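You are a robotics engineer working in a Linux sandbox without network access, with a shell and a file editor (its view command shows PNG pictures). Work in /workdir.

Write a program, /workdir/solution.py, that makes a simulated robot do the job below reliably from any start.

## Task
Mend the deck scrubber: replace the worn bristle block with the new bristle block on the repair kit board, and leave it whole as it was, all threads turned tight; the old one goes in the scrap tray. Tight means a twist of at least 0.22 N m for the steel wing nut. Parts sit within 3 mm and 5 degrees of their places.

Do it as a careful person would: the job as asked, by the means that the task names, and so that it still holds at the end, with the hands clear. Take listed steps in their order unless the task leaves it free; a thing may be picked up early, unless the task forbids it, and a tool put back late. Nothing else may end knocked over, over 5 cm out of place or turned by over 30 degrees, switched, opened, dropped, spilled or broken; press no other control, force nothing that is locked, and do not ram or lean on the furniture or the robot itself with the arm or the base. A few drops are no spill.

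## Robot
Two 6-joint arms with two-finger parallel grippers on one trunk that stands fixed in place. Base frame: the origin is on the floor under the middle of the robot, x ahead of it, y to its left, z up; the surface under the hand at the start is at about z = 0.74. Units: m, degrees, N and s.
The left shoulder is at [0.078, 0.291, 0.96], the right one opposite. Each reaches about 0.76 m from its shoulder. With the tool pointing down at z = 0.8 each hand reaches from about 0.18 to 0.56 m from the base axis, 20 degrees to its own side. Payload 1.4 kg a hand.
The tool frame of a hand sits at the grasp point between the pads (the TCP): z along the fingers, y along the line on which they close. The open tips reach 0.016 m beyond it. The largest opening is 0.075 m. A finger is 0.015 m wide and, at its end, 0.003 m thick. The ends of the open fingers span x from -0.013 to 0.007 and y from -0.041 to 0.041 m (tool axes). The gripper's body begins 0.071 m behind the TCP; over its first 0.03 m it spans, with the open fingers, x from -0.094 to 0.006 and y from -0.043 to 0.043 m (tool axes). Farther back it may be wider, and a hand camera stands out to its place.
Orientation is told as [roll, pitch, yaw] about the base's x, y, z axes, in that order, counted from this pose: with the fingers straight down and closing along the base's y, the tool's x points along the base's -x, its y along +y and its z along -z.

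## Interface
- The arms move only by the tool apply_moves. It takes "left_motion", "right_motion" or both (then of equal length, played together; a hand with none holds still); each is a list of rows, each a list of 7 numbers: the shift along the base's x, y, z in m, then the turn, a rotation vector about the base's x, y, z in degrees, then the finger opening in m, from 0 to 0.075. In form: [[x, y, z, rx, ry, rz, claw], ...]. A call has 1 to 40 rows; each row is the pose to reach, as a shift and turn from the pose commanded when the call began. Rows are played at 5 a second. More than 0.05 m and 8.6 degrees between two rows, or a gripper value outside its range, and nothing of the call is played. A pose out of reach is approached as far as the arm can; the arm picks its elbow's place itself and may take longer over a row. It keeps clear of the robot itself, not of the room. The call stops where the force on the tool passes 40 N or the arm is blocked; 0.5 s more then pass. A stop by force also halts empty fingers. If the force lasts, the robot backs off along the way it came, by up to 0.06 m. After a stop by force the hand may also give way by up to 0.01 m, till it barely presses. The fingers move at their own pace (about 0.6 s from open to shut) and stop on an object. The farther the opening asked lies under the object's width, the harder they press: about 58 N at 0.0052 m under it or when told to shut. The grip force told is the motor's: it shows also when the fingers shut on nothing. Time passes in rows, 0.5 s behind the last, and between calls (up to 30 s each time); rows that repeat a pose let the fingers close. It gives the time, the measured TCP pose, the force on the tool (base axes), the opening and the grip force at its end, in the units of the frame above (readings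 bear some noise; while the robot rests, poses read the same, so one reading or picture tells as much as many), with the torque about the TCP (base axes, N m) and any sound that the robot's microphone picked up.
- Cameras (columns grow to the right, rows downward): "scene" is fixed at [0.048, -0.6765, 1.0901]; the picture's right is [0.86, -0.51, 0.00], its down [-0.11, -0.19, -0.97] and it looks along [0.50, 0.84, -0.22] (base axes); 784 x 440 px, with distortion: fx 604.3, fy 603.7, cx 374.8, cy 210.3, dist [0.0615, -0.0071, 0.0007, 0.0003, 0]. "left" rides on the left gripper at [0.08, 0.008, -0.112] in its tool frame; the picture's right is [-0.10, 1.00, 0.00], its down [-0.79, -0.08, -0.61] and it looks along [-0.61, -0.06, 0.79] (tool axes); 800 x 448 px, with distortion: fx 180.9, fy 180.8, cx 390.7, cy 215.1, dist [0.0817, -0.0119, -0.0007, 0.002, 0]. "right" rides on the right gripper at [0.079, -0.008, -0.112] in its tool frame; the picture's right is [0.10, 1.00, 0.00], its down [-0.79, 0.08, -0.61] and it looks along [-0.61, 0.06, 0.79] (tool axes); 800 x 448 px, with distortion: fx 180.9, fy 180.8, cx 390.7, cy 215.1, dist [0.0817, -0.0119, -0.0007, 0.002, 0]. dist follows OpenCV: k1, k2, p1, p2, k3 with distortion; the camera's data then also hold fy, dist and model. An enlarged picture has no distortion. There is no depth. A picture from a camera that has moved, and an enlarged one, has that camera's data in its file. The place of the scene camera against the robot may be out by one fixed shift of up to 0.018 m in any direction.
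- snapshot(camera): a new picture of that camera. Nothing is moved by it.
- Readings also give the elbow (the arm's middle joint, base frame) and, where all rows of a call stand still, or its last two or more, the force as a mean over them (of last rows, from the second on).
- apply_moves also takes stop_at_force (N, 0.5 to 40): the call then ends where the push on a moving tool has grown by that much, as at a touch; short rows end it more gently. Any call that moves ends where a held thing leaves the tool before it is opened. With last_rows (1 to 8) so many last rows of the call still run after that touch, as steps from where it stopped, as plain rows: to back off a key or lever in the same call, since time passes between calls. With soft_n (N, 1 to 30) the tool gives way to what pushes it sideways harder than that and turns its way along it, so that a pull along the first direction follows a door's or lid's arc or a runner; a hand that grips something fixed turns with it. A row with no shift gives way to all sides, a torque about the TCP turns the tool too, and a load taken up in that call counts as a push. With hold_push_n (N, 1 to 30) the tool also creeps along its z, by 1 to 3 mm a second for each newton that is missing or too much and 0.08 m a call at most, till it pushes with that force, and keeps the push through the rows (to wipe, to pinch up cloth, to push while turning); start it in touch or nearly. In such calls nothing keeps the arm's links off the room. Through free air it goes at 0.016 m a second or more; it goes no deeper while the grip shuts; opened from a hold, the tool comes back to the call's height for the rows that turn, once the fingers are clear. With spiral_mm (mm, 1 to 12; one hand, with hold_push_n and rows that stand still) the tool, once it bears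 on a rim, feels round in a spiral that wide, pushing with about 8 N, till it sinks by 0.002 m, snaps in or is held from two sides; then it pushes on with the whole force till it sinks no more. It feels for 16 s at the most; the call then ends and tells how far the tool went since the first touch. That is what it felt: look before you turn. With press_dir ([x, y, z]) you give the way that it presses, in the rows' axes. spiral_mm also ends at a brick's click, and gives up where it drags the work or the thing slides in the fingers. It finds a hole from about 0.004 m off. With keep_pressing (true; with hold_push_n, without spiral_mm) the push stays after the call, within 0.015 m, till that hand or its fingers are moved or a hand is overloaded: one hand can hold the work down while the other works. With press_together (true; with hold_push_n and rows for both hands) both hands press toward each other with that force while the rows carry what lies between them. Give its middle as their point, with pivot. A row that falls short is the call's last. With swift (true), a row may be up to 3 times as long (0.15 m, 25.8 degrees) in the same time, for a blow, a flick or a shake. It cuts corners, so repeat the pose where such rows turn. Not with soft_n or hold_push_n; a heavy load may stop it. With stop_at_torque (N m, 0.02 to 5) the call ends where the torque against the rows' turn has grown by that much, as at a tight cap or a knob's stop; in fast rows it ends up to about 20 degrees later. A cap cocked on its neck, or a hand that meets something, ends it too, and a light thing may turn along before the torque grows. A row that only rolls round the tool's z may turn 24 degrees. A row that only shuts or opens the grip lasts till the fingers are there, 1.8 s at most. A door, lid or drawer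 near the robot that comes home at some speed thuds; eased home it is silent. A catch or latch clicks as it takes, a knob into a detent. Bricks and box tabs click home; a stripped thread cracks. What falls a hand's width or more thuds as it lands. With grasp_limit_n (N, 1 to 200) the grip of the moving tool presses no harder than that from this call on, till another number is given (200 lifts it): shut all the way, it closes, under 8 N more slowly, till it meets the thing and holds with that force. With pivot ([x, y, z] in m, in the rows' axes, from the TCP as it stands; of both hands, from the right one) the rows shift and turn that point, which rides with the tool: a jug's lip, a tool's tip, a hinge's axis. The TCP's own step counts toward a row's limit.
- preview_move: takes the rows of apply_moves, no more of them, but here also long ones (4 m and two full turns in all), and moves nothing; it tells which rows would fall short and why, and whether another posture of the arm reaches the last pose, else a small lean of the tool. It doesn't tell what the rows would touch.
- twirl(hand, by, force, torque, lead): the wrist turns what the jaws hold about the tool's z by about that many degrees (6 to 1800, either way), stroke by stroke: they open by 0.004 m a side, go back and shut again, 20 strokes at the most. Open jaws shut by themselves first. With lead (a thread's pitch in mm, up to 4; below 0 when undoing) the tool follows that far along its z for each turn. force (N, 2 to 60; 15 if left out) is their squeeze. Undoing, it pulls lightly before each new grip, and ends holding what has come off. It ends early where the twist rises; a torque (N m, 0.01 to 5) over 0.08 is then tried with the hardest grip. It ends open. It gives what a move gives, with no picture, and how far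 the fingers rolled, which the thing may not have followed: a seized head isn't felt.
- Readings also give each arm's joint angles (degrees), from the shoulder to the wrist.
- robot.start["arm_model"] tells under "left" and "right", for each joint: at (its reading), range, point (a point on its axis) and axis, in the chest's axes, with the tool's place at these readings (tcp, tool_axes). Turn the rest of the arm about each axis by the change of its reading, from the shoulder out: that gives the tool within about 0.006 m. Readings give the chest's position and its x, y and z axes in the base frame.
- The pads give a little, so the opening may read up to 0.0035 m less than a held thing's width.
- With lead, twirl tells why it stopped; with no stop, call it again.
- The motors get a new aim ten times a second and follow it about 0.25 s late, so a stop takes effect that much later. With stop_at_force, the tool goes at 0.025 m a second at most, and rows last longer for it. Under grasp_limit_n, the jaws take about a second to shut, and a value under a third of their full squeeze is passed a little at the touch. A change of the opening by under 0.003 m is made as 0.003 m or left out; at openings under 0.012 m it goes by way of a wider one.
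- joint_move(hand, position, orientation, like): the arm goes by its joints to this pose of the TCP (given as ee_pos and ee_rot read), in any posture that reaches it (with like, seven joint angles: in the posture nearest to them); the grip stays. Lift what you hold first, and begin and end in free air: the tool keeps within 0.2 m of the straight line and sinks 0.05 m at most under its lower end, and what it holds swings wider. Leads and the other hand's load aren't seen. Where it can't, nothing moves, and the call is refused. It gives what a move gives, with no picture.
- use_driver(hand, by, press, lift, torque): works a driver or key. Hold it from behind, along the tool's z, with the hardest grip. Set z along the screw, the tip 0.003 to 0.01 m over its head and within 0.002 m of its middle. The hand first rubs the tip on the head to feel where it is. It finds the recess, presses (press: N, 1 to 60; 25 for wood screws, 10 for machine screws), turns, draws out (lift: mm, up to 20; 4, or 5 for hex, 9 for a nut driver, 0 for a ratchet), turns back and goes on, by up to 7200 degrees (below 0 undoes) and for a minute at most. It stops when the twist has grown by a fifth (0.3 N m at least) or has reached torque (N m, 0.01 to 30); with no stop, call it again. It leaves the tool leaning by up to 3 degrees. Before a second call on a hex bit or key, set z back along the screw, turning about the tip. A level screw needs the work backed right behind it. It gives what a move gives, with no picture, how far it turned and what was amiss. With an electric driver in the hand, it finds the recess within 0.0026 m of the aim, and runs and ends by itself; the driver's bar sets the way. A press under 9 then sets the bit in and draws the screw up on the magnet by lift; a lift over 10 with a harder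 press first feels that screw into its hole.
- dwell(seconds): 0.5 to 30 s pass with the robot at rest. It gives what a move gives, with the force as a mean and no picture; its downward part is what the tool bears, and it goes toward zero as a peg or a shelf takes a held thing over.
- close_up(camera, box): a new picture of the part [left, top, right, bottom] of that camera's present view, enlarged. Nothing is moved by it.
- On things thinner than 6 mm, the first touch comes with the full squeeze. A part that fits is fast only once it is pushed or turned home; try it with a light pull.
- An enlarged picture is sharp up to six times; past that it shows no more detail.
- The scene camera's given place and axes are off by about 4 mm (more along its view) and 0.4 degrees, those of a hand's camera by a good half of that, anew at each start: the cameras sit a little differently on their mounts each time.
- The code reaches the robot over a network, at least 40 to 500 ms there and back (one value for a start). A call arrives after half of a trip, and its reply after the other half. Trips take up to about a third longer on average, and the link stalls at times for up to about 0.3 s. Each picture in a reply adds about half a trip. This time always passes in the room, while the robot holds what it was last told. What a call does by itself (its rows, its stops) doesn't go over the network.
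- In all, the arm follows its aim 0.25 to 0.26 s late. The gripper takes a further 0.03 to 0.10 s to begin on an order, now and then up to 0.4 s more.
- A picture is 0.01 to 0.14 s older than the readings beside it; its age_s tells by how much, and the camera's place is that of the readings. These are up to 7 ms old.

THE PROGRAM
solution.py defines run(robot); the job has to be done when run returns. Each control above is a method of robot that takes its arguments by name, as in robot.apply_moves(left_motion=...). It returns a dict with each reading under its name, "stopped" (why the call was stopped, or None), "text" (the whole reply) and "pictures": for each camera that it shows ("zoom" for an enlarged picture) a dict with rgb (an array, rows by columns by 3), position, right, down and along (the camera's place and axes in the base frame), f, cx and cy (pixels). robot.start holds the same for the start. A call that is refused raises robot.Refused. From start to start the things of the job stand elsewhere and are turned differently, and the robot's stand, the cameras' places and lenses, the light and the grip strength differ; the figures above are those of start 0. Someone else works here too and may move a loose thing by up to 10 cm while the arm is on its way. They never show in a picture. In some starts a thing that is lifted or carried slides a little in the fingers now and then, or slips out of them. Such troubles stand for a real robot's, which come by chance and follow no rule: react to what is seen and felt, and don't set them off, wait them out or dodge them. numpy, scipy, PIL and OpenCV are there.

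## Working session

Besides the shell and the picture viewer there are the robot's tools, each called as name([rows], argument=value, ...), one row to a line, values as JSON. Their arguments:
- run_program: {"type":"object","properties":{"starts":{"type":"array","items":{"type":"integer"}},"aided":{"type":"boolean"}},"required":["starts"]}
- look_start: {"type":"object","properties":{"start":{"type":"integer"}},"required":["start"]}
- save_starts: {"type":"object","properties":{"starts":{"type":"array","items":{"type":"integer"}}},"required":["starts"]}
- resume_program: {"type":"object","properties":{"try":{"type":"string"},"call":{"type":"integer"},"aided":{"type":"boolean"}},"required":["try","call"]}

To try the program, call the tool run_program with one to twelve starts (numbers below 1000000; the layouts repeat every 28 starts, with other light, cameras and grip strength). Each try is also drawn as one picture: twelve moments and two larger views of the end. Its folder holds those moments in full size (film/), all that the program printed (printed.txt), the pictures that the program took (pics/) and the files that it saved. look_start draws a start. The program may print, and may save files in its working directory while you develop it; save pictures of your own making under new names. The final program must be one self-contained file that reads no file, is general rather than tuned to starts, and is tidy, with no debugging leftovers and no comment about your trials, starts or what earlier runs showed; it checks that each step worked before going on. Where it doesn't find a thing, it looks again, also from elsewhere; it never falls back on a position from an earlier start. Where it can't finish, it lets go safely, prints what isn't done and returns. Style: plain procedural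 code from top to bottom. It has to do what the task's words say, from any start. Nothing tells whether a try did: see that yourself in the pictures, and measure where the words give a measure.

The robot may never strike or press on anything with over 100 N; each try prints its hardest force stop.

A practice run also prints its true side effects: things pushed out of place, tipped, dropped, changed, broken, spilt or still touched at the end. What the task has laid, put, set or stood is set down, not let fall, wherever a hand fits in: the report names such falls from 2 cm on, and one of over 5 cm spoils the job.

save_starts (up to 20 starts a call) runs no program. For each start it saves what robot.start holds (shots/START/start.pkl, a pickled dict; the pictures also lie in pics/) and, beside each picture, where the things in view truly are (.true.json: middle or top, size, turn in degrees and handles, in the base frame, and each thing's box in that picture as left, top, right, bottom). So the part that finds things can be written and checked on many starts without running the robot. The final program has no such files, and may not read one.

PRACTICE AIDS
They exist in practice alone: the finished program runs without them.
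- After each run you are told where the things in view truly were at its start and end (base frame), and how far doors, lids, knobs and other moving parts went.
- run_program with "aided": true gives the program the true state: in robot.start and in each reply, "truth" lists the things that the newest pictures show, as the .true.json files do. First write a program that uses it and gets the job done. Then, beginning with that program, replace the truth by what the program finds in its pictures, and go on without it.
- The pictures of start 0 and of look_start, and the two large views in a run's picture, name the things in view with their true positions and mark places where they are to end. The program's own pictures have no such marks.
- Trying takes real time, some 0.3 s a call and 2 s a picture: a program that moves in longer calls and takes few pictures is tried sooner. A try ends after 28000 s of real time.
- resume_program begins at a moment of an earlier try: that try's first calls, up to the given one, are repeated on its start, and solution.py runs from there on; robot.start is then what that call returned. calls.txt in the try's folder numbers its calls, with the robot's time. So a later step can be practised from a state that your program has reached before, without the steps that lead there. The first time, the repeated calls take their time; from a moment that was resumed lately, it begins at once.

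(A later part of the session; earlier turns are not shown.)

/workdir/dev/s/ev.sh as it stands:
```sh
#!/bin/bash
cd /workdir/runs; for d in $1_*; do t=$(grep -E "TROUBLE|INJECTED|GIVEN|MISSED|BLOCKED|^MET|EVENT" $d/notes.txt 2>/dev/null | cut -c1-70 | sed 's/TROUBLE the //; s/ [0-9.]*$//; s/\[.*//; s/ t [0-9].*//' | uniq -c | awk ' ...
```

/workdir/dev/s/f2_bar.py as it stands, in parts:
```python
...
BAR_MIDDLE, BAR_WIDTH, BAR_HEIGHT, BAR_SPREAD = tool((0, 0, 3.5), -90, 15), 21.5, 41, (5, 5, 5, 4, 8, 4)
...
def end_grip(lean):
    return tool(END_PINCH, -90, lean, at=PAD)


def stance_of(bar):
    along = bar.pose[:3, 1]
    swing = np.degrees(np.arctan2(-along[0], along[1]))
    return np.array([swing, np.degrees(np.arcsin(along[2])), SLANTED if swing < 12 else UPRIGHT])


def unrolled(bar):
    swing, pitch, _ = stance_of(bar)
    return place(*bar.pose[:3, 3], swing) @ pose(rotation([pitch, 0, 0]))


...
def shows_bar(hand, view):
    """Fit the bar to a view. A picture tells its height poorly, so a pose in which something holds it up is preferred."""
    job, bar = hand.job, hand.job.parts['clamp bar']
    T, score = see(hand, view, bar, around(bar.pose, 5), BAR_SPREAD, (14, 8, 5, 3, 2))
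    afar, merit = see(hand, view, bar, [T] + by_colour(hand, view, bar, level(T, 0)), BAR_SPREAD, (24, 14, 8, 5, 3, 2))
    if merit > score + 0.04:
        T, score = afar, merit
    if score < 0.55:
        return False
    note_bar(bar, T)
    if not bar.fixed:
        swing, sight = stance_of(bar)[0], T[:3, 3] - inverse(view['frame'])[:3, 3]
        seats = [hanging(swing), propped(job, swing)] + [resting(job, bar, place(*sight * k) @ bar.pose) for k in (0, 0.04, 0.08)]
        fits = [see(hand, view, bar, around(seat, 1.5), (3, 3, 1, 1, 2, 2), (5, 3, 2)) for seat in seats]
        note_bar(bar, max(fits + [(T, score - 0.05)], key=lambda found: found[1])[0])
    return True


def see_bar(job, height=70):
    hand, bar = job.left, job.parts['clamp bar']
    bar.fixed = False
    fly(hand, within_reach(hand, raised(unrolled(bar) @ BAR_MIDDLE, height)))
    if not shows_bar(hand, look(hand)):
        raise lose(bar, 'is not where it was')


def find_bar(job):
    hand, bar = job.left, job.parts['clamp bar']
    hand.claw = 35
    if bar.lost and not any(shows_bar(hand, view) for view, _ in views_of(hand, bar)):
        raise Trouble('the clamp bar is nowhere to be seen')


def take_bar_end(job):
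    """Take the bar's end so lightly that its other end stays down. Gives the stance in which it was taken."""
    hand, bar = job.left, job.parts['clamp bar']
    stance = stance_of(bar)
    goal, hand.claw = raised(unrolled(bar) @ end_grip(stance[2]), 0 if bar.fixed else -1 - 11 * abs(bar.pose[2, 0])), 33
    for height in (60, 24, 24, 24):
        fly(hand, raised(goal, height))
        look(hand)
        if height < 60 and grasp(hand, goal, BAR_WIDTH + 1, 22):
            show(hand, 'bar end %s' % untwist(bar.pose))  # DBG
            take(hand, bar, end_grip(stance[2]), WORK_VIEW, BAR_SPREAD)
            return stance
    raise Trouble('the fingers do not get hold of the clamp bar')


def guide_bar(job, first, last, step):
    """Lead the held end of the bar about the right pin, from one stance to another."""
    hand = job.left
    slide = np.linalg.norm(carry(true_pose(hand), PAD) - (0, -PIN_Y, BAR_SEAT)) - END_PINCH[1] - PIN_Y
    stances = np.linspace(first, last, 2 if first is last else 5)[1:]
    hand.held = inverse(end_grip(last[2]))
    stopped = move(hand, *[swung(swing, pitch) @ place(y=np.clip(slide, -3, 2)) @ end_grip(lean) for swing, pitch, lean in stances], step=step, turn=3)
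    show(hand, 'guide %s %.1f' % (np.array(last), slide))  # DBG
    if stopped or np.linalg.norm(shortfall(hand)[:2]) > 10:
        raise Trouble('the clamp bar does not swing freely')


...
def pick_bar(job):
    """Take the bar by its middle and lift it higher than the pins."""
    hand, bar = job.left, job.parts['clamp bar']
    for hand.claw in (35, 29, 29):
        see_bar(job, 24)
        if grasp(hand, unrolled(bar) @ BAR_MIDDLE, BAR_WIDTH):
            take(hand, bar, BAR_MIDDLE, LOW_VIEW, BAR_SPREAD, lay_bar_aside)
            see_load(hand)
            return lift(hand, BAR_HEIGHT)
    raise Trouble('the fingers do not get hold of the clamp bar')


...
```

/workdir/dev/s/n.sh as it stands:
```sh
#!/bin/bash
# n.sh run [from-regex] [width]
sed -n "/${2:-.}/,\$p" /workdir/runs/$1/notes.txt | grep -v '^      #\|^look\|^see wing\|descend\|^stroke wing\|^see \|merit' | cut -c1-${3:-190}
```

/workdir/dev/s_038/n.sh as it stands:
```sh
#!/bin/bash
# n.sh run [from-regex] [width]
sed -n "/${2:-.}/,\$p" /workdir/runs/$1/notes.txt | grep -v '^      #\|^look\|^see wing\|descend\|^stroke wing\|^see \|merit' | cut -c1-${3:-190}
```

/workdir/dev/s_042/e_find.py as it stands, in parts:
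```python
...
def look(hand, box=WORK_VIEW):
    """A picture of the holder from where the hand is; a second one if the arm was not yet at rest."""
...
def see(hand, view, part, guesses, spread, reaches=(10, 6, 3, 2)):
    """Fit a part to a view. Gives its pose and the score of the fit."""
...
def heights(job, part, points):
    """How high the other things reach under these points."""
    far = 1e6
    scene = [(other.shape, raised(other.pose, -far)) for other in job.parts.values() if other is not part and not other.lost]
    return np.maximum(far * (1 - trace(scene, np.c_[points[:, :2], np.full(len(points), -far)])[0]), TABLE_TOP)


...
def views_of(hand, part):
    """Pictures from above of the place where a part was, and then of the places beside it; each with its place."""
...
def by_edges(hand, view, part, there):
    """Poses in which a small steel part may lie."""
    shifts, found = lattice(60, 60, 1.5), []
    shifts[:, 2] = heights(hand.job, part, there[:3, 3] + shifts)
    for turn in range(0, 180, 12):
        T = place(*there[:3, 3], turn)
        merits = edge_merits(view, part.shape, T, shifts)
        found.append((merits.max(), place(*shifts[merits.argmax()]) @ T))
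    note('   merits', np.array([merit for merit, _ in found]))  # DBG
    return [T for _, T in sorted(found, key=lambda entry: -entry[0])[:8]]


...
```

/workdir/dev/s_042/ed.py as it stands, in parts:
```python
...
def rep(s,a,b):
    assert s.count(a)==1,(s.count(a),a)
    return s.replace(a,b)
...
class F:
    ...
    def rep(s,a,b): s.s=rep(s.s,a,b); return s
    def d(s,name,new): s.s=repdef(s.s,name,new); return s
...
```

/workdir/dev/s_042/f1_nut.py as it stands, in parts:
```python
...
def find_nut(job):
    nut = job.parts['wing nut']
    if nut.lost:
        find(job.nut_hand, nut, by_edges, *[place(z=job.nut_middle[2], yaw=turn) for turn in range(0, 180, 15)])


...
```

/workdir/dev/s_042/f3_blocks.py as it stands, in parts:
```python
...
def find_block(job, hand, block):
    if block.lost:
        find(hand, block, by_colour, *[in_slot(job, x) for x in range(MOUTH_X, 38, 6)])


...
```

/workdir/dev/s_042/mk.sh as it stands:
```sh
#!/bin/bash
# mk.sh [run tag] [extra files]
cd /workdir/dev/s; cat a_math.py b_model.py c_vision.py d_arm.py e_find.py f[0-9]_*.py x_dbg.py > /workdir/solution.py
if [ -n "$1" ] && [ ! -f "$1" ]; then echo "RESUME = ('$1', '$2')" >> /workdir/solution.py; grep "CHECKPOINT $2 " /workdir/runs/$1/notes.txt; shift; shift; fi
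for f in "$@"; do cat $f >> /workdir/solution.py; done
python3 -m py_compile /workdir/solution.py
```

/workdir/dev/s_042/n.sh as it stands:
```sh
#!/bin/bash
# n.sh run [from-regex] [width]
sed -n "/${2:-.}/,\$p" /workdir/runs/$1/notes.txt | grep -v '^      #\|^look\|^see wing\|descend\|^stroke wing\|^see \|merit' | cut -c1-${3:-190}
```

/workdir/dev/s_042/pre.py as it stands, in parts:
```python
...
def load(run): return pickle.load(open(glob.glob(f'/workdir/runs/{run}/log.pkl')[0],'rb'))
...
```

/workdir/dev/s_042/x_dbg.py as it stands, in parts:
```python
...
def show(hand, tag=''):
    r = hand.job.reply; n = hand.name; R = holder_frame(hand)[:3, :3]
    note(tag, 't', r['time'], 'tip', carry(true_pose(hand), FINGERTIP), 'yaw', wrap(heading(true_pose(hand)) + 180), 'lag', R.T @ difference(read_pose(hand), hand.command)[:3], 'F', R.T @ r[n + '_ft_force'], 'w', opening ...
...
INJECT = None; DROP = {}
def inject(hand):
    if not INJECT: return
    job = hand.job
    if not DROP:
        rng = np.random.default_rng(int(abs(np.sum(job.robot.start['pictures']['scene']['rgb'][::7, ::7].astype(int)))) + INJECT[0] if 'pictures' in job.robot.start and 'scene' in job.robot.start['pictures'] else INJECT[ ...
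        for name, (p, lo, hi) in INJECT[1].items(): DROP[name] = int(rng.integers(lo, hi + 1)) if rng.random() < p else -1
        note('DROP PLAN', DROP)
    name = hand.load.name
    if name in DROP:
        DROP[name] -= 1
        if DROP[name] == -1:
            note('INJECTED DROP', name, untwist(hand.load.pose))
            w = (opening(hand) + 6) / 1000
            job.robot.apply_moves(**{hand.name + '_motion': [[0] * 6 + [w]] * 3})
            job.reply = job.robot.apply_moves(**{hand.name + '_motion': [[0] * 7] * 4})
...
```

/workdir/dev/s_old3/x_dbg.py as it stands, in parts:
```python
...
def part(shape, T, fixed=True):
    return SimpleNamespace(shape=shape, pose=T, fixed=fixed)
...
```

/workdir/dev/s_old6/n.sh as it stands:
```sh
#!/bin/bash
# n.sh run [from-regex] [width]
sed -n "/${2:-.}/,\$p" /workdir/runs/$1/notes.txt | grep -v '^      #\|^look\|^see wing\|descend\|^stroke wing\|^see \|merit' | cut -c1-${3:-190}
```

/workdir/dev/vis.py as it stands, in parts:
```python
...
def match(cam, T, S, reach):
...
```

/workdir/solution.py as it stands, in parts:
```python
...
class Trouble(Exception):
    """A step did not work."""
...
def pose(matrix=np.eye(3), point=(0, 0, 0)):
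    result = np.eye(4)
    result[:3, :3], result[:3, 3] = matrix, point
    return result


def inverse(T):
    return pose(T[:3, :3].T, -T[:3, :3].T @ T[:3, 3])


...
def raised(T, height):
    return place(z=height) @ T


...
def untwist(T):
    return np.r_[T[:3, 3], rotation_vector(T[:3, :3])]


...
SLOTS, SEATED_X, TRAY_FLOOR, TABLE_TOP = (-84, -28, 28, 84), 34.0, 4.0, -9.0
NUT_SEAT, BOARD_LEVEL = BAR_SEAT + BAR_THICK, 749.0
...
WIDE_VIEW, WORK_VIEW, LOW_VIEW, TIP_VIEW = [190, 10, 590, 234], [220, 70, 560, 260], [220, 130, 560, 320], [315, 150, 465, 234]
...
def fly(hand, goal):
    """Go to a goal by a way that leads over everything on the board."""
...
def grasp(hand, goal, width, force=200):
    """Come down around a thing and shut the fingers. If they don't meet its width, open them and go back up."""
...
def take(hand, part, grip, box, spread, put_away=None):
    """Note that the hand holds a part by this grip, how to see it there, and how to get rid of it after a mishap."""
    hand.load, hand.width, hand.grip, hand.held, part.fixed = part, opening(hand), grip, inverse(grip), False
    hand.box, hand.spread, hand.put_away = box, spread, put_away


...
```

```bash
cd /workdir/dev/s; cat > /tmp/e.py <<'EOF'
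exec(open('/workdir/dev/s/ed.py').read())
with F('e_find.py') as f:
    f.rep('''    shifts[:, 2] = heights(hand.job, part, there[:3, 3] + shifts)
''','''    shifts[:, 2] = heights(hand.job, part, there[:3, 3] + shifts)
    shifts = shifts[shifts[:, 2] < NUT_SEAT + 1]
''')
    f.d('find','''
def find(hand, part, means, least, *seats):
    """Look for a part that is not where it was thought to be; it may also sit in one of these seats."""
    for view, there in views_of(hand, part):
        guesses = [part.pose, *seats, *means(hand, view, part, there)]
        T, score = see(hand, view, part, guesses, (4, 4, 0.5, 1, 1, 4), (8, 5, 3, 2))
        if score > least:
            part.pose, part.lost = T, False
            return
    raise Trouble('the %s is nowhere to be seen' % part.name)
''')
with F('f1_nut.py') as f:
    f.rep("find(job.nut_hand, nut, by_edges, *[", "find(job.nut_hand, nut, by_edges, 0.5, *[")
with F('f3_blocks.py') as f:
    f.rep("find(hand, block, by_colour, *[", "find(hand, block, by_colour, 0.42, *[")
with F('f2_bar.py') as f:
    f.rep("    if score < 0.55:\n        return False", "    if score < 0.55 or T[2, 2] < 0.85 or T[2, 3] < TABLE_TOP - 4:\n        return False")
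    f.d('take_bar_end','''
def take_bar_end(job):
    """Take the bar's end so lightly that its other end stays down. Gives the stance in which it was taken."""
    hand, bar = job.left, job.parts['clamp bar']
    stance = stance_of(bar)
    goal, hand.claw = unrolled(bar) @ end_grip(stance[2]), 33
    fly(hand, raised(goal, 60))
    look(hand)
    for depth in (0, 0, 0) if bar.fixed else 11 * abs(bar.pose[2, 0]) + np.array([1, 4, 7]):
        fly(hand, raised(goal, 24 - depth))
        look(hand)
        if grasp(hand, raised(goal, -depth), BAR_WIDTH + 1, 22):
            show(hand, 'bar end %s' % untwist(bar.pose))  # DBG
            take(hand, bar, end_grip(stance[2]), WORK_VIEW, BAR_SPREAD)
            return stance
    raise Trouble('the fingers do not get hold of the clamp bar')
''')
    f.rep('''    for hand.claw in (35, 29, 29):
        see_bar(job, 24)
        if grasp(hand, unrolled(bar) @ BAR_MIDDLE, BAR_WIDTH):''','''    for hand.claw, depth in ((35, 0), (29, 0), (29, 4)):
        see_bar(job, 24)
        if grasp(hand, raised(unrolled(bar) @ BAR_MIDDLE, -depth), BAR_WIDTH):''')
    f.rep('''    hand.held = inverse(end_grip(last[2]))
''','''    hand.held = inverse(end_grip(last[2]))
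    inject(hand, 'bar end')  # DBG
''')
    f.rep('''    find_bar(job)
    if not bar.fixed:
        see_bar(job)
''','''    if not bar.fixed:
        find_bar(job)
        see_bar(job)
''')
with F('x_dbg.py') as f:
    f.rep("def inject(hand):","def inject(hand, name=None):")
    f.rep("    name = hand.load.name\n","    name = name or hand.load.name\n")
EOF
python3 /tmp/e.py; ./mk.sh 042_start72 nut_on; python3 undef.py /workdir/solution.py
```

```text
CHECKPOINT nut_on call 570 t 832.4
undefined {}
unused ['scene_shot', 'tru']
twice ['RESUME']
```

resume_program(try="042_start72", call=570)

```text
start 72: the program ran to its end; ended at 4764 s after 3379 calls; force stops 0; side effects: none; picture: runs/043_start72/film.png
truly, at the start (base frame, m): bristle block middle [0.51, 0.134, 0.787], turned -90.0 degrees; bristle block middle [0.51, 0.078, 0.787], turned -90.0 degrees; bristle block middle [0.566, -0.185, 0.775], turned 51.0 degrees; bristle block middle [0.51, -0.034, 0.787], turned -90.0 degrees; clamp bar middle [0.476, 0.05, 0.772], turned -90.0 degrees; steel wing nut middle [0.476, 0.05, 0.788], turned -90.0 degrees; worn bristle block middle [0.51, 0.022, 0.778], turned -90.0 degrees; scrap top [0.505, 0.285, 0.753], turned -90.0 degrees; blue work t-shirt middle [0.457, -0.553, 0.784], its own corners (two of the hem, then the upper outer ends) [[0.466, -0.647, 0.743], [0.439, -0.543, 0.742], [0.586, -0.634, 0.752], [0.398, -0.622, 0.741]], the middle of its top edge [0.49, -0.443, 0.745], 12% lying open; scrap tray middle [0.505, 0.285, 0.763], turned -90.0 degrees; scrubber holder middle [0.497, 0.05, 0.769], turned -90.0 degrees; repair kit board middle [0.49, 0.05, 0.747], turned -90.0 degrees
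truly, at the end (base frame, m): bristle block middle [0.511, 0.135, 0.787], turned -93.0 degrees; bristle block middle [0.508, 0.08, 0.787], turned -93.0 degrees; bristle block middle [0.505, 0.023, 0.787], turned -93.0 degrees; bristle block middle [0.502, -0.032, 0.787], turned -93.0 degrees; clamp bar middle [0.473, 0.053, 0.772], turned -93.0 degrees; steel wing nut middle [0.473, 0.054, 0.788], turned 86.0 degrees; worn bristle block middle [0.511, 0.285, 0.77], turned -90.0 degrees; scrap top [0.513, 0.287, 0.753], turned -93.0 degrees; scrap tray middle [0.513, 0.287, 0.763], turned -93.0 degrees; blue work t-shirt middle [0.457, -0.553, 0.784], its own corners (two of the hem, then the upper outer ends) [[0.466, -0.647, 0.743], [0.439, -0.543, 0.742], [0.586, -0.634, 0.752], [0.398, -0.622, 0.741]], the middle of its top edge [0.49, -0.443, 0.745], 12% lying open; scrubber holder middle [0.494, 0.053, 0.769], turned -93.0 degrees; repair kit board middle [0.487, 0.052, 0.747], turned -93.0 degrees
Not done, because the left hand does not get where it has to go: put nut back.
```

```bash
cd /workdir/dev/s; ./ev.sh 043; ./n.sh 043_start72 . 230 | head -60
```

```text
043_start72: 3 MISSED;1 wing nut does not get tight;2 MISSED;1 wing nut does not get tight;1 MISSED;4 wing nut does not get tight;1 BLOCKED;1 left hand does not get where it has to go;1 GIVEN UP the left hand does not get where it has to go;
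restored 832.4 832.4
===== put_nut_back 832.4
MISSED t 979.2 tip [ -4.41 -13.14  51.41] yaw 80.56 lag [ 1.89 -1.89 -6.31] F [-3.79  2.42  8.1 ] w 12.9 0.1  
MISSED t 1050.4 tip [ -3.69 -13.82  49.36] yaw 80.53 lag [ 0.86 -1.69 -5.48] F [2.8  0.59 9.4 ] w 12.9 0.1  
stroke STALL wing_grip from 87.23 turned 157.23 level [ 0.15 -0.52 29.8 ] t 1114.2 -40:-40/0.25/3.0 -43:-41/0.43/3.0 -45:-43/0.60/3.3 -48:-45/0.63/3.3 -50:-47/0.61/4.0 -53:-49/0.70/4.0 -55:-52/0.70/4.6
stroke hub_grip from -36.8 turned 33.2 level [-0.67 -0.1  28.87] t 1130.8 -69:-68/0.11/15.5
MISSED t 1162.8 tip [ -5.12 -13.82  47.16] yaw 80.72 lag [ 0.83 -1.37 -4.23] F [ 2.93 -3.07 10.1 ] w 13.2 0.0  
stroke STALL wing_grip from 88.4 turned -21.6 level [-0.16 -0.35 28.45] t 1178.9 80:83/0.47/3.3 78:83/0.48/3.3 76:83/0.58/3.3 73:81/0.64/4.0 70:79/0.68/4.3 68:77/0.71/4.6
stroke STALL wing_grip from 88.41 turned -21.59 level [-0.05 -0.11 28.45] t 1196.7 80:83/0.44/3.3 78:83/0.54/3.3 76:82/0.57/3.3 73:80/0.64/4.0 70:77/0.66/4.3 68:74/0.58/4.6
stroke STALL wing_grip from 88.6 turned -21.4 level [-0.05 -0.22 28.45] t 1223.2 80:83/0.44/3.3 78:83/0.49/3.3 76:81/0.59/3.6 73:79/0.59/4.0 70:77/0.64/4.3 68:74/0.62/4.6
stroke STALL wing_grip from 88.54 turned -21.46 level [ 0.03 -0.15 28.45] t 1250.1 80:83/0.47/3.3 78:83/0.57/3.3 76:81/0.61/3.6 73:79/0.67/4.0 70:76/0.61/4.3 68:74/0.61/4.6
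stroke STALL wing_grip from 88.43 turned -21.57 level [ 0.01 -0.11 28.45] t 1276.5 80:84/0.51/3.3 78:83/0.58/3.3 76:82/0.63/3.6 73:79/0.61/4.0 70:76/0.66/4.3 68:74/0.63/5.0
stroke STALL wing_grip from 88.54 turned -21.46 level [-0.02 -0.18 28.45] t 1303.3 80:83/0.40/3.3 78:83/0.52/3.3 76:81/0.59/3.6 73:79/0.69/4.0 70:77/0.57/4.3 68:74/0.63/4.6
stroke STALL wing_grip from 88.51 turned -21.49 level [-0.11 -0.57 28.49] t 1330.5 80:84/0.46/3.3 78:84/0.52/3.3 76:82/0.60/3.3 73:80/0.57/4.0 70:77/0.68/4.3 68:74/0.59/4.6
stroke STALL wing_grip from 88.38 turned -21.62 level [-0.   -0.15 28.45] t 1357.7 80:84/0.42/3.3 78:83/0.55/3.3 76:81/0.65/3.6 73:78/0.63/4.0 70:76/0.60/4.3 68:74/0.64/5.0
stroke STALL wing_grip from 88.19 turned -21.81 level [-0.02 -0.13 28.45] t 1384.7 80:84/0.50/3.3 78:83/0.65/3.3 76:81/0.69/3.6 73:79/0.65/4.0 70:76/0.61/4.3 68:74/0.65/5.0
stroke STALL wing_grip from 88.45 turned -21.55 level [-0.01 -0.11 28.45] t 1411.2 80:84/0.49/3.3 78:83/0.64/3.3 76:81/0.65/3.6 73:78/0.60/4.0 70:76/0.60/4.3 68:74/0.62/5.0
stroke STALL wing_grip from 88.56 turned -21.44 level [-0.01 -0.22 28.45] t 1437.4 80:84/0.50/3.3 78:83/0.51/3.3 76:81/0.61/3.6 73:79/0.61/4.0 70:77/0.63/4.3 68:74/0.60/5.0
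TROUBLE the wing nut does not get tight 1451.4
CHECKPOINT trouble975 call 975 t 1451.4
stroke STALL wing_grip from 88.41 turned -21.59 level [-0.09 -0.38 28.45] t 1476.0 80:84/0.37/3.3 78:83/0.57/3.3 76:81/0.66/3.6 73:79/0.65/4.0 70:76/0.58/4.3 68:74/0.61/4.6
stroke STALL wing_grip from 88.38 turned -21.62 level [-0.06 -0.24 28.45] t 1503.0 80:84/0.46/3.3 78:83/0.56/3.3 76:81/0.54/3.6 73:79/0.63/4.0 70:77/0.59/4.3 68:74/0.60/4.6
stroke STALL wing_grip from 88.2 turned -21.8 level [-0.   -0.06 28.45] t 1528.8 80:84/0.46/3.3 78:83/0.64/3.3 76:81/0.73/3.6 73:78/0.66/4.0 70:76/0.72/4.6
stroke STALL wing_grip from 88.53 turned -21.47 level [ 0.08  0.12 28.45] t 1556.0 80:84/0.45/3.3 78:84/0.54/3.3 76:81/0.57/3.6 73:79/0.70/4.0 70:77/0.61/4.3 68:74/0.62/4.6
stroke STALL wing_grip from 88.51 turned -21.49 level [-0.04 -0.1  28.45] t 1581.3 80:84/0.51/3.3 78:83/0.64/3.3 76:81/0.63/3.6 73:79/0.65/4.0 70:76/0.68/4.6
stroke STALL wing_grip from 88.34 turned -21.66 level [-0.12 -0.42 28.46] t 1608.2 80:84/0.40/3.3 78:83/0.57/3.3 76:80/0.64/3.6 73:78/0.57/4.0 70:76/0.62/4.3 68:73/0.60/5.0
stroke STALL wing_grip from 88.44 turned -21.56 level [-0.03 -0.08 28.45] t 1633.5 80:84/0.55/3.3 78:83/0.65/3.3 76:81/0.67/3.6 73:79/0.73/4.0 70:76/0.71/4.6
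stroke STALL wing_grip from 88.63 turned -21.37 level [-0.01 -0.07 28.45] t 1661.9 80:84/0.43/3.3 78:84/0.58/3.3 76:82/0.70/3.6 73:80/0.63/4.0 70:77/0.67/4.3 68:74/0.65/5.0
stroke STALL wing_grip from 88.52 turned -21.48 level [-0.61 -0.1  28.45] t 1690.2 80:84/0.44/3.3 78:84/0.54/3.3 76:82/0.68/3.3 73:80/0.69/4.0 70:78/0.68/4.3 68:75/0.69/4.6
stroke STALL wing_grip from 88.43 turned -21.57 level [-0.11  0.07 28.45] t 1719.6 80:84/0.43/3.3 78:84/0.54/3.3 76:82/0.67/3.6 73:80/0.68/4.0 70:78/0.70/4.3 68:76/0.64/4.6 66:73/0.67/5.0
stroke STALL wing_grip from 88.58 turned -21.42 level [-0.05  0.08 28.45] t 1746.8 80:84/0.46/3.3 78:84/0.57/3.3 76:82/0.60/3.6 73:79/0.67/4.0 70:77/0.64/4.3 68:74/0.60/4.6
MISSED t 1766.5 tip [ -5.06 -12.9   46.67] yaw 81.93 lag [ 9.81 -2.   -7.71] F [-2.93  2.16 12.2 ] w 12.9 0.1  
stroke STALL wing_grip from 88.46 turned -21.54 level [-0.13 -0.29 28.45] t 1784.3 80:84/0.44/3.3 78:83/0.61/3.3 76:81/0.63/3.6 73:79/0.62/4.0 70:76/0.63/4.3 68:73/0.58/4.6
stroke STALL wing_grip from 88.44 turned -21.56 level [-0.08 -0.08 28.45] t 1811.9 80:84/0.48/3.3 78:83/0.64/3.3 76:81/0.63/3.6 73:79/0.65/4.0 70:76/0.64/4.3 68:74/0.65/5.0
MISSED t 1831.9 tip [ -4.51 -13.94  47.12] yaw 81.64 lag [ 8.28 -0.87 -6.64] F [-3.53  2.36 10.7 ] w 12.9 0.1  
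stroke STALL wing_grip from 88.53 turned -21.47 level [-0.04 -0.18 28.45] t 1848.9 80:84/0.41/3.3 78:84/0.65/3.3 76:81/0.63/3.6 73:79/0.63/4.0 70:77/0.65/4.3 68:74/0.60/4.6
stroke STALL wing_grip from 88.7 turned -21.3 level [-0.12 -0.46 28.45] t 1876.0 80:84/0.43/3.3 78:84/0.57/3.3 76:81/0.54/3.6 73:79/0.59/4.0 70:77/0.60/4.3 68:74/0.62/4.6
stroke STALL wing_grip from 88.77 turned -21.23 level [-0.    0.   28.45] t 1903.5 80:84/0.40/3.3 78:83/0.56/3.3 76:81/0.63/3.6 73:79/0.62/4.0 70:76/0.63/4.3 68:74/0.59/4.6
stroke STALL wing_grip from 88.72 turned -21.28 level [-0.09 -0.29 28.45] t 1930.9 80:84/0.46/3.3 78:83/0.59/3.3 76:81/0.60/3.6 73:78/0.68/4.0 70:76/0.57/4.3 68:74/0.59/4.6
stroke STALL wing_grip from 88.53 turned -21.47 level [-0.03 -0.04 28.45] t 1958.5 80:84/0.41/3.3 78:84/0.63/3.3 76:81/0.57/3.6 73:79/0.63/4.0 70:76/0.63/4.3 68:74/0.54/4.6
stroke STALL wing_grip from 88.61 turned -21.39 level [-0.08 -0.14 28.45] t 1986.8 80:84/0.46/3.3 78:84/0.67/3.3 76:82/0.72/3.6 73:80/0.65/4.0 70:77/0.61/4.3 68:74/0.64/4.6
stroke STALL wing_grip from 88.49 turned -21.51 level [-0.15 -0.45 28.45] t 2013.8 80:84/0.42/3.3 78:83/0.54/3.3 76:81/0.58/3.6 73:79/0.57/4.0 70:76/0.58/4.3 68:74/0.54/4.6
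stroke STALL wing_grip from 88.67 turned -21.33 level [-0.03 -0.11 28.45] t 2041.4 80:84/0.44/3.3 78:83/0.57/3.3 76:81/0.59/3.6 73:78/0.62/4.0 70:76/0.62/4.3 68:74/0.63/4.6
stroke STALL wing_grip from 88.55 turned -21.45 level [-0.01 -0.15 28.45] t 2069.1 80:84/0.45/3.3 78:83/0.55/3.3 76:81/0.63/3.6 73:78/0.59/4.0 70:76/0.60/4.3 68:74/0.69/5.0
stroke STALL wing_grip from 88.4 turned -21.6 level [-0.06 -0.22 28.45] t 2096.8 80:84/0.44/3.3 78:83/0.57/3.3 76:81/0.64/3.6 73:78/0.67/4.0 70:76/0.61/4.3 68:74/0.68/4.6
stroke STALL wing_grip from 88.77 turned -21.23 level [-0.05 -0.22 28.45] t 2124.2 80:84/0.40/3.3 78:83/0.62/3.3 76:81/0.63/4.0 73:79/0.61/4.0 70:76/0.65/4.3 68:74/0.63/5.0
stroke STALL wing_grip from 88.58 turned -21.42 level [-0.01 -0.17 28.45] t 2152.0 80:84/0.43/3.3 78:83/0.51/3.3 76:81/0.59/3.6 73:78/0.65/4.0 70:76/0.58/4.3 68:73/0.60/4.6
TROUBLE the wing nut does not get tight 2166.0
CHECKPOINT trouble1616 call 1616 t 2166.0
stroke STALL wing_grip from 88.66 turned -21.34 level [-0.06 -0.12 28.45] t 2190.7 80:84/0.50/3.3 78:83/0.62/3.3 76:81/0.62/3.6 73:78/0.64/4.0 70:76/0.62/4.6
stroke STALL wing_grip from 88.49 turned -21.51 level [ 0.01  0.01 28.45] t 2216.9 80:84/0.52/3.3 78:83/0.58/3.3 76:81/0.63/3.6 73:78/0.63/4.0 70:76/0.61/4.6
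stroke STALL wing_grip from 88.66 turned -21.34 level [ 0.03 -0.02 28.45] t 2243.3 80:84/0.43/3.3 78:83/0.67/3.3 76:81/0.70/4.0 73:78/0.65/4.3 70:76/0.70/4.6
stroke STALL wing_grip from 88.74 turned -21.26 level [ 0.04  0.05 28.45] t 2269.4 80:84/0.53/3.3 78:82/0.57/3.3 76:80/0.60/3.6 73:78/0.64/4.0 70:75/0.61/4.6
stroke STALL wing_grip from 88.51 turned -21.49 level [-0.03 -0.03 28.45] t 2295.7 80:84/0.52/3.3 78:83/0.67/3.3 76:80/0.61/4.0 73:78/0.63/4.0 70:76/0.64/4.6
stroke STALL wing_grip from 88.6 turned -21.4 level [-0.06 -0.18 28.45] t 2322.3 80:84/0.49/3.3 78:83/0.60/3.6 76:80/0.69/4.0 73:78/0.66/4.3 70:75/0.65/4.6
stroke STALL wing_grip from 88.38 turned -21.62 level [-0.19 -0.65 28.57] t 2349.8 80:84/0.55/3.3 78:82/0.60/3.3 76:80/0.63/3.6 73:78/0.59/4.0 70:75/0.61/4.3 68:73/0.63/5.0
stroke STALL wing_grip from 88.5 turned -21.5 level [-0.18 -0.65 28.56] t 2376.4 80:84/0.54/3.3 78:83/0.57/3.6 76:80/0.67/4.0 73:78/0.64/4.3 70:76/0.69/4.6
stroke STALL wing_grip from 88.4 turned -21.6 level [-0.12 -0.52 28.52] t 2401.4 80:84/0.50/3.3 78:82/0.56/3.6 76:80/0.58/4.0 73:77/0.59/4.3 70:75/0.59/4.6
stroke STALL wing_grip from 88.54 turned -21.46 level [-0.05 -0.26 28.45] t 2428.2 80:84/0.52/3.3 78:82/0.55/3.3 76:80/0.59/3.6 73:78/0.60/4.0 70:75/0.58/4.3 68:73/0.58/5.0
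stroke STALL wing_grip from 88.66 turned -21.34 level [-0.09 -0.29 28.45] t 2453.7 80:84/0.52/3.3 78:82/0.62/3.3 76:80/0.58/4.0 73:77/0.63/4.0 70:75/0.59/4.6
```

```bash
cd /workdir/runs; for d in 038_* 039_* 042_*; do echo -n "$d $(grep -m1 '^nut hand' $d/notes.txt | cut -c10-) | "; python3 - $d <<'EOF'
import sys,re
L=open(sys.argv[1]+'/notes.txt').read().split('\n'); on=False; out=[]
for l in L:
    if l.startswith('===== put_nut'): on=True
    if on and l.startswith('stroke'):
        m=re.match(r'stroke (STALL )?(\w+) from (\S+) turned (\S+) level \[(.*?)\] t \S+ ?(.*)',l)
        tr=m.group(6).split(); z=float(m.group(5).split()[2])
        if m.group(1) or m.group(2)=='hub_grip': out.append('%s%s %.0f>%s'%('S' if m.group(1) else '',m.group(2)[0],float(m.group(3)),tr[-1].split('/')[0].split(':')[1] if tr else ''))
    if l.startswith('TIGHT'): out.append('TIGHT %.0f'%float(l.split()[2]))
print(', '.join(out)[:200])
EOF
done
```

```text
038_start12 left 7 | Sw 84>34, Sh 43>-13, Sw 15>4, Sw 15>19, Sw 15>4, TIGHT 4
038_start17 right 7 | Sw 83>36, h 44>-16, Sw 13>2, Sw 13>17, Sw 13>2, TIGHT 2
038_start19 left 7 | Sw 83>36, h 48>-12, Sw 14>3, Sw 14>16, Sw 14>2, TIGHT 2
038_start21 left 7 | 
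038_start23 left 7 | Sw 83>28, Sh 38>-14, Sw 12>4, Sw 12>13, Sw 12>1, TIGHT 1
038_start24 right 7 | Sw 82>36, h 44>-15, Sw 12>1, Sw 12>17, Sw 12>1, TIGHT 1
038_start25 left 7 | Sw 81>27, Sh 38>-22, Sw 5>-5, Sw 5>7, Sw 5>-6, TIGHT -6
038_start26 left 7 | Sw 82>32, Sh 41>-14, Sw 11>1, Sw 11>14, Sw 11>0, TIGHT 0
038_start27 left 7 | Sw 83>30, h 41>-18, Sw 11>-1, Sw 11>13, Sw 11>-3, TIGHT -3
038_start3 right 7 | Sw 83>29, h 40>-23, Sw -1>-11, Sw -1>2, Sw -1>-11, TIGHT -11
038_start37 right 7 | 
038_start39 right 7 | Sw 85>28, Sh 38>-5, Sw 19>5, Sw 19>23, Sw 19>4, TIGHT 4
039_start12 left 7 | Sw 83>34, Sh 43>-15, Sw 14>4, Sw 14>16, Sw 14>3, TIGHT 3
039_start17 right 7 | Sw 84>31, Sh 42>-16, Sw 13>3, Sw 13>20, Sw 13>3, TIGHT 3
039_start21 left 7 | Sw 81>34, h 42>-16, Sw 12>1, Sw 12>14, Sw 12>0, TIGHT 0
039_start3 right 7 | Sw 83>26, Sh 38>-11, Sw 14>4, Sw 14>16, Sw 14>3, TIGHT 3
039_start32  | 
039_start33 right 7 | Sw 83>31, Sh 42>-17, Sw 11>-0, Sw 11>13, Sw 11>-0, TIGHT -0
039_start37  | 
039_start39 right 7 | Sw 84>27, h 38>-24, Sw -14>-25, Sw -14>-11, Sw -14>-25, TIGHT -25
039_start41  | 
039_start44  | 
039_start45 right 7 | Sw 84>32, h 40>-22, Sw -14>-25, Sw -14>-7, Sw -14>-24, TIGHT -24
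039_start48  | 
042_start56 left 7 | Sw 83>30, Sh 39>-8, Sw 17>6, Sw 17>19, Sw 17>6, TIGHT 6
042_start57 left 7 | Sw 81>29, Sh 38>-16, Sw 11>-0, Sw 11>13, Sw 11>-0, TIGHT -0
042_start58 left 7 | Sw 84>38, h 47>-12, h 47>-17, Sw 13>2, Sw 13>15, Sw 13>1, TIGHT 1
042_start59 right 7 | Sw 83>26, Sh 38>-10, Sw 15>4, Sw 15>17, Sw 15>4, TIGHT 4
042_start60 right 7 | Sw 84>34, Sh 44>-13, Sw 15>4, Sw 15>17, Sw 15>3, TIGHT 3
042_start61 right 7 | Sw 82>36, Sh 46>-14, Sw 14>3, Sw 14>18, Sw 14>2, TIGHT 2
042_start62 left 7 | Sw 84>32, h 41>-18, Sh 41>-20, Sw 9>-2, Sw 9>11, Sw 9>-2, TIGHT -2
042_start63 left 7 | 
042_start64 left 7 | Sw 84>33, h 45>-15, Sh 45>-17, Sw 11>-0, Sw 11>13, Sw 11>-1, TIGHT -1
042_start65 right 7 | Sw 84>30, h 42>-17, Sh 42>-19, Sw 10>-1, Sw 10>12, Sw 10>-1, TIGHT -1
042_start66 left 7 | Sw 83>30, Sh 42>-17, Sw 11>-1, Sw 11>13, Sw 11>-1, TIGHT -1
042_start72 left 7 | Sw 82>25, Sh 36>-9, Sw 16>3, Sw 16>20, Sw 16>3, TIGHT 3
```

```bash
cd /workdir/runs; for d in 042_start72 043_start72 042_start66; do echo $d; sed -n '/===== put_nut/,$p' $d/notes.txt | grep "^stroke\|MISSED" | head -22 | cut -c1-170; done
```

```text
042_start72
stroke wing_grip from 88.68 turned 2138.68 level [-0.87  0.04 35.26] t 855.5 -98:-97/0.04/2.6
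MISSED t 867.5 tip [ -2.69 -12.2   57.25] yaw 82.24 lag [0. 0. 0.] F [ 6.49 -2.83 -0.6 ] w 12.9 0.0  
MISSED t 874.7 tip [ -1.36 -14.48  56.96] yaw 82.2 lag [0. 0. 0.] F [-0.6  0.6  1.5] w 12.9 0.1  
MISSED t 881.7 tip [ -0.44 -13.2   54.74] yaw 82.15 lag [0. 0. 0.] F [-0.3 -0.2  1.5] w 12.9 0.1  
MISSED t 888.5 tip [ -2.67 -12.71  56.83] yaw 82.06 lag [0. 0. 0.] F [-1.1  0.1  1.5] w 12.9 0.0  
MISSED t 895.8 tip [ -0.44 -13.57  52.66] yaw 82.11 lag [0. 0. 0.] F [ 0.4 -0.2  1.4] w 12.9 0.1  
stroke wing_grip from 82.42 turned 1952.42 level [-0.61 -0.32 34.97] t 913.3 -98:-97/0.08/2.6
stroke wing_grip from 82.59 turned 1772.59 level [-0.1   0.26 34.15] t 938.0 -98:-97/0.07/3.0
stroke wing_grip from 83.04 turned 1593.04 level [ 0.52  0.11 33.72] t 960.7 -98:-97/0.06/2.6
MISSED t 973.1 tip [ -1.56 -11.66  54.53] yaw 81.64 lag [0. 0. 0.] F [ 3.99 -2.31 -0.2 ] w 12.5 0.1  
stroke wing_grip from 82.36 turned 1412.36 level [ 0.79 -0.34 33.53] t 990.4 -98:-97/0.09/2.6
stroke wing_grip from 81.23 turned 1231.23 level [ 0.89  0.08 32.86] t 1013.1 -98:-97/0.09/2.6
stroke wing_grip from 81.5 turned 1051.5 level [ 0.77  0.07 32.24] t 1034.5 -98:-97/0.07/2.6
stroke wing_grip from 81.54 turned 871.54 level [ 0.71 -0.15 31.77] t 1056.4 -98:-97/0.06/2.6
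stroke wing_grip from 82.21 turned 692.21 level [ 0.79 -0.1  31.22] t 1080.2 -98:-97/0.07/2.6
stroke wing_grip from 81.97 turned 511.97 level [ 0.8   0.18 30.54] t 1104.0 -98:-97/0.10/3.0
stroke wing_grip from 81.71 turned 331.71 level [ 0.79  0.2  29.84] t 1126.4 -98:-97/0.11/2.6
stroke wing_grip from 81.02 turned 151.02 level [ 0.69  0.03 29.23] t 1152.6 -40:-40/0.12/2.6 -43:-42/0.40/2.6 -45:-44/0.25/2.6 -48:-47/0.15/2.6 -98:-97/0.16/2.6
stroke STALL wing_grip from 81.6 turned -28.4 level [ 0.64  0.17 28.52] t 1184.4 56:56/0.04/2.6 53:55/0.19/2.6 51:53/0.36/3.0 48:51/0.39/3.0 46:49/0.44/3.0 43:46/0.44/3.0
stroke STALL hub_grip from 36.33 turned -73.67 level [-0.3   0.51 28.46] t 1211.6 12:12/-0.30/15.5 9:11/0.37/15.8 7:10/0.59/15.8 4:7/0.61/15.8 2:5/0.68/15.8 -1:3/0.69/15.
stroke STALL wing_grip from 15.61 turned -94.39 level [ 0.74  0.11 28.45] t 1229.9 15:15/0.13/3.0 12:14/0.37/3.0 10:12/0.52/3.3 7:10/0.63/3.6 5:8/0.68/3.6 2:5/0.72/4.0 -0
stroke STALL wing_grip from 15.61 turned -94.39 level [ 0.74  0.11 28.45] t 1239.8 2:4/-0.49/4.3 5:6/-0.46/4.0 7:8/-0.47/3.6 10:10/-0.40/3.3 12:12/-0.18/3.0 15:14/-0.00/3
043_start72
stroke wing_grip from 88.68 turned 2138.68 level [-1.15 -0.51 35.44] t 855.3 -98:-93/0.05/2.6
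stroke wing_grip from 86.52 turned 1956.52 level [-0.74  0.32 34.57] t 877.5 -98:-94/0.07/2.6
stroke wing_grip from 85.97 turned 1775.97 level [-0.56  0.68 33.72] t 900.7 -98:-94/0.08/2.6
stroke wing_grip from 85.68 turned 1595.68 level [-0.4   0.52 33.12] t 923.5 -98:-94/0.04/2.6
stroke wing_grip from 86.18 turned 1416.18 level [-0.21  0.03 32.7 ] t 944.6 -98:-94/0.07/2.6
stroke wing_grip from 86.6 turned 1236.6 level [ 0.36  0.11 32.2 ] t 966.8 -98:-92/0.06/3.0
MISSED t 979.2 tip [ -4.41 -13.14  51.41] yaw 80.56 lag [ 1.89 -1.89 -6.31] F [-3.79  2.42  8.1 ] w 12.9 0.1  
stroke wing_grip from 88.05 turned 1058.05 level [ 0.98  0.09 31.88] t 995.1 -98:-94/0.06/3.0
stroke wing_grip from 85.67 turned 875.67 level [ 0.88  0.02 31.39] t 1016.4 -98:-93/0.08/2.6
stroke wing_grip from 86.22 turned 696.22 level [ 0.79 -0.29 31.05] t 1037.8 -98:-93/0.09/3.0
MISSED t 1050.4 tip [ -3.69 -13.82  49.36] yaw 80.53 lag [ 0.86 -1.69 -5.48] F [2.8  0.59 9.4 ] w 12.9 0.1  
stroke wing_grip from 87.21 turned 517.21 level [ 0.87 -0.68 30.98] t 1066.5 -98:-94/0.06/2.6
stroke wing_grip from 86.55 turned 336.55 level [ 0.92 -0.29 30.31] t 1088.1 -98:-93/0.05/3.0
stroke STALL wing_grip from 87.23 turned 157.23 level [ 0.15 -0.52 29.8 ] t 1114.2 -40:-40/0.25/3.0 -43:-41/0.43/3.0 -45:-43/0.60/3.3 -48:-45/0.63/3.3 -50:-47/0.61/4.0 -5
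stroke hub_grip from -36.8 turned 33.2 level [-0.67 -0.1  28.87] t 1130.8 -69:-68/0.11/15.5
stroke wing_grip from -63.81 turned 6.19 level [-0.84  0.48 28.58] t 1150.5 -92:-92/0.09/2.6 -94:-93/0.38/3.0 -97:-94/0.51/3.0 -98:-95/0.64/3.3
MISSED t 1162.8 tip [ -5.12 -13.82  47.16] yaw 80.72 lag [ 0.83 -1.37 -4.23] F [ 2.93 -3.07 10.1 ] w 13.2 0.0  
stroke STALL wing_grip from 88.4 turned -21.6 level [-0.16 -0.35 28.45] t 1178.9 80:83/0.47/3.3 78:83/0.48/3.3 76:83/0.58/3.3 73:81/0.64/4.0 70:79/0.68/4.3 68:77/0.71/4.6
stroke STALL wing_grip from 88.41 turned -21.59 level [-0.05 -0.11 28.45] t 1196.7 80:83/0.44/3.3 78:83/0.54/3.3 76:82/0.57/3.3 73:80/0.64/4.0 70:77/0.66/4.3 68:74/0.58/4
stroke wing_grip from 88.41 turned -21.59 level [-0.05 -0.11 28.45] t 1207.7 70:76/-0.48/4.3 73:78/-0.43/4.0 76:80/-0.44/3.6 78:83/-0.48/3.3 80:83/-0.45/3.3 83:83/-0.43/3
stroke STALL wing_grip from 88.6 turned -21.4 level [-0.05 -0.22 28.45] t 1223.2 80:83/0.44/3.3 78:83/0.49/3.3 76:81/0.59/3.6 73:79/0.59/4.0 70:77/0.64/4.3 68:74/0.62/4.6
stroke wing_grip from 88.6 turned -21.4 level [-0.05 -0.22 28.45] t 1234.5 70:76/-0.39/4.3 73:78/-0.42/4.0 76:80/-0.42/4.0 78:83/-0.49/3.3 80:83/-0.43/3.3 83:83/-0.48/3.3
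042_start66
stroke wing_grip from 89.58 turned 2139.58 level [-0.33 -0.31 35.5 ] t 732.3 -98:-97/0.10/2.9
stroke wing_grip from 82.8 turned 1952.8 level [-1.18 -0.32 34.66] t 752.5 -98:-98/0.10/3.1
stroke wing_grip from 82.55 turned 1772.55 level [-0.87  0.31 33.65] t 773.0 -98:-98/0.11/2.9
stroke wing_grip from 82.16 turned 1592.16 level [-1.37 -0.19 33.05] t 793.1 -98:-97/0.03/2.9
stroke wing_grip from 82.74 turned 1412.74 level [-1.24 -0.45 32.55] t 813.2 -98:-97/0.10/2.9
stroke wing_grip from 82.25 turned 1232.25 level [-1.4  -0.05 31.83] t 833.1 -98:-97/0.10/2.9
stroke wing_grip from 82.04 turned 1052.04 level [-1.35  0.08 31.08] t 853.2 -98:-98/0.06/2.9
stroke wing_grip from 81.8 turned 871.8 level [-1.35  0.19 30.23] t 873.0 -98:-97/0.05/2.9
stroke wing_grip from 82.07 turned 692.07 level [-1.44 -0.35 29.78] t 893.0 -98:-97/0.05/2.9
stroke wing_grip from 82.07 turned 512.07 level [-1.34 -0.5  29.28] t 913.2 -98:-97/0.09/2.9
stroke wing_grip from 82.45 turned 332.45 level [-1.36 -0.09 28.45] t 933.3 -98:-98/0.08/2.9
stroke wing_grip from 81.86 turned 151.86 level [-1.53 -0.76 28.62] t 953.5 -98:-97/0.19/2.9
stroke STALL wing_grip from 83.08 turned -26.92 level [-1.52 -1.06 28.47] t 979.3 57:57/0.02/3.1 54:56/0.26/3.1 52:53/0.39/3.1 49:51/0.40/3.4 47:49/0.38/3.4 44:47/0.48/3.
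stroke STALL hub_grip from 41.59 turned -68.41 level [-0.66  0.12 28.45] t 1007.2 17:17/-0.16/15.6 14:16/0.25/15.6 12:15/0.50/15.6 9:12/0.55/15.9 7:10/0.61/15.9 4:8/0.63/
stroke STALL wing_grip from 10.63 turned -99.37 level [-1.09 -0.09 28.45] t 1021.8 9:9/0.17/2.9 7:8/0.40/2.9 4:6/0.54/3.1 2:4/0.53/3.4 -1:2/0.61/3.9 -3:-1/0.53/4.2
stroke STALL wing_grip from 10.63 turned -99.37 level [-1.09 -0.09 28.45] t 1028.3 -1:1/-0.48/3.9 2:3/-0.40/3.6 4:5/-0.39/3.4 7:7/-0.28/3.1 9:9/-0.08/2.9 12:10/0.12/2.9 1
stroke STALL wing_grip from 10.63 turned -99.37 level [-1.09 -0.09 28.45] t 1035.1 14:12/-0.24/2.9 12:10/-0.03/2.9 9:9/0.13/2.9 6:8/0.34/2.9 4:6/0.55/3.1 1:4/0.62/3.4 -1:
```

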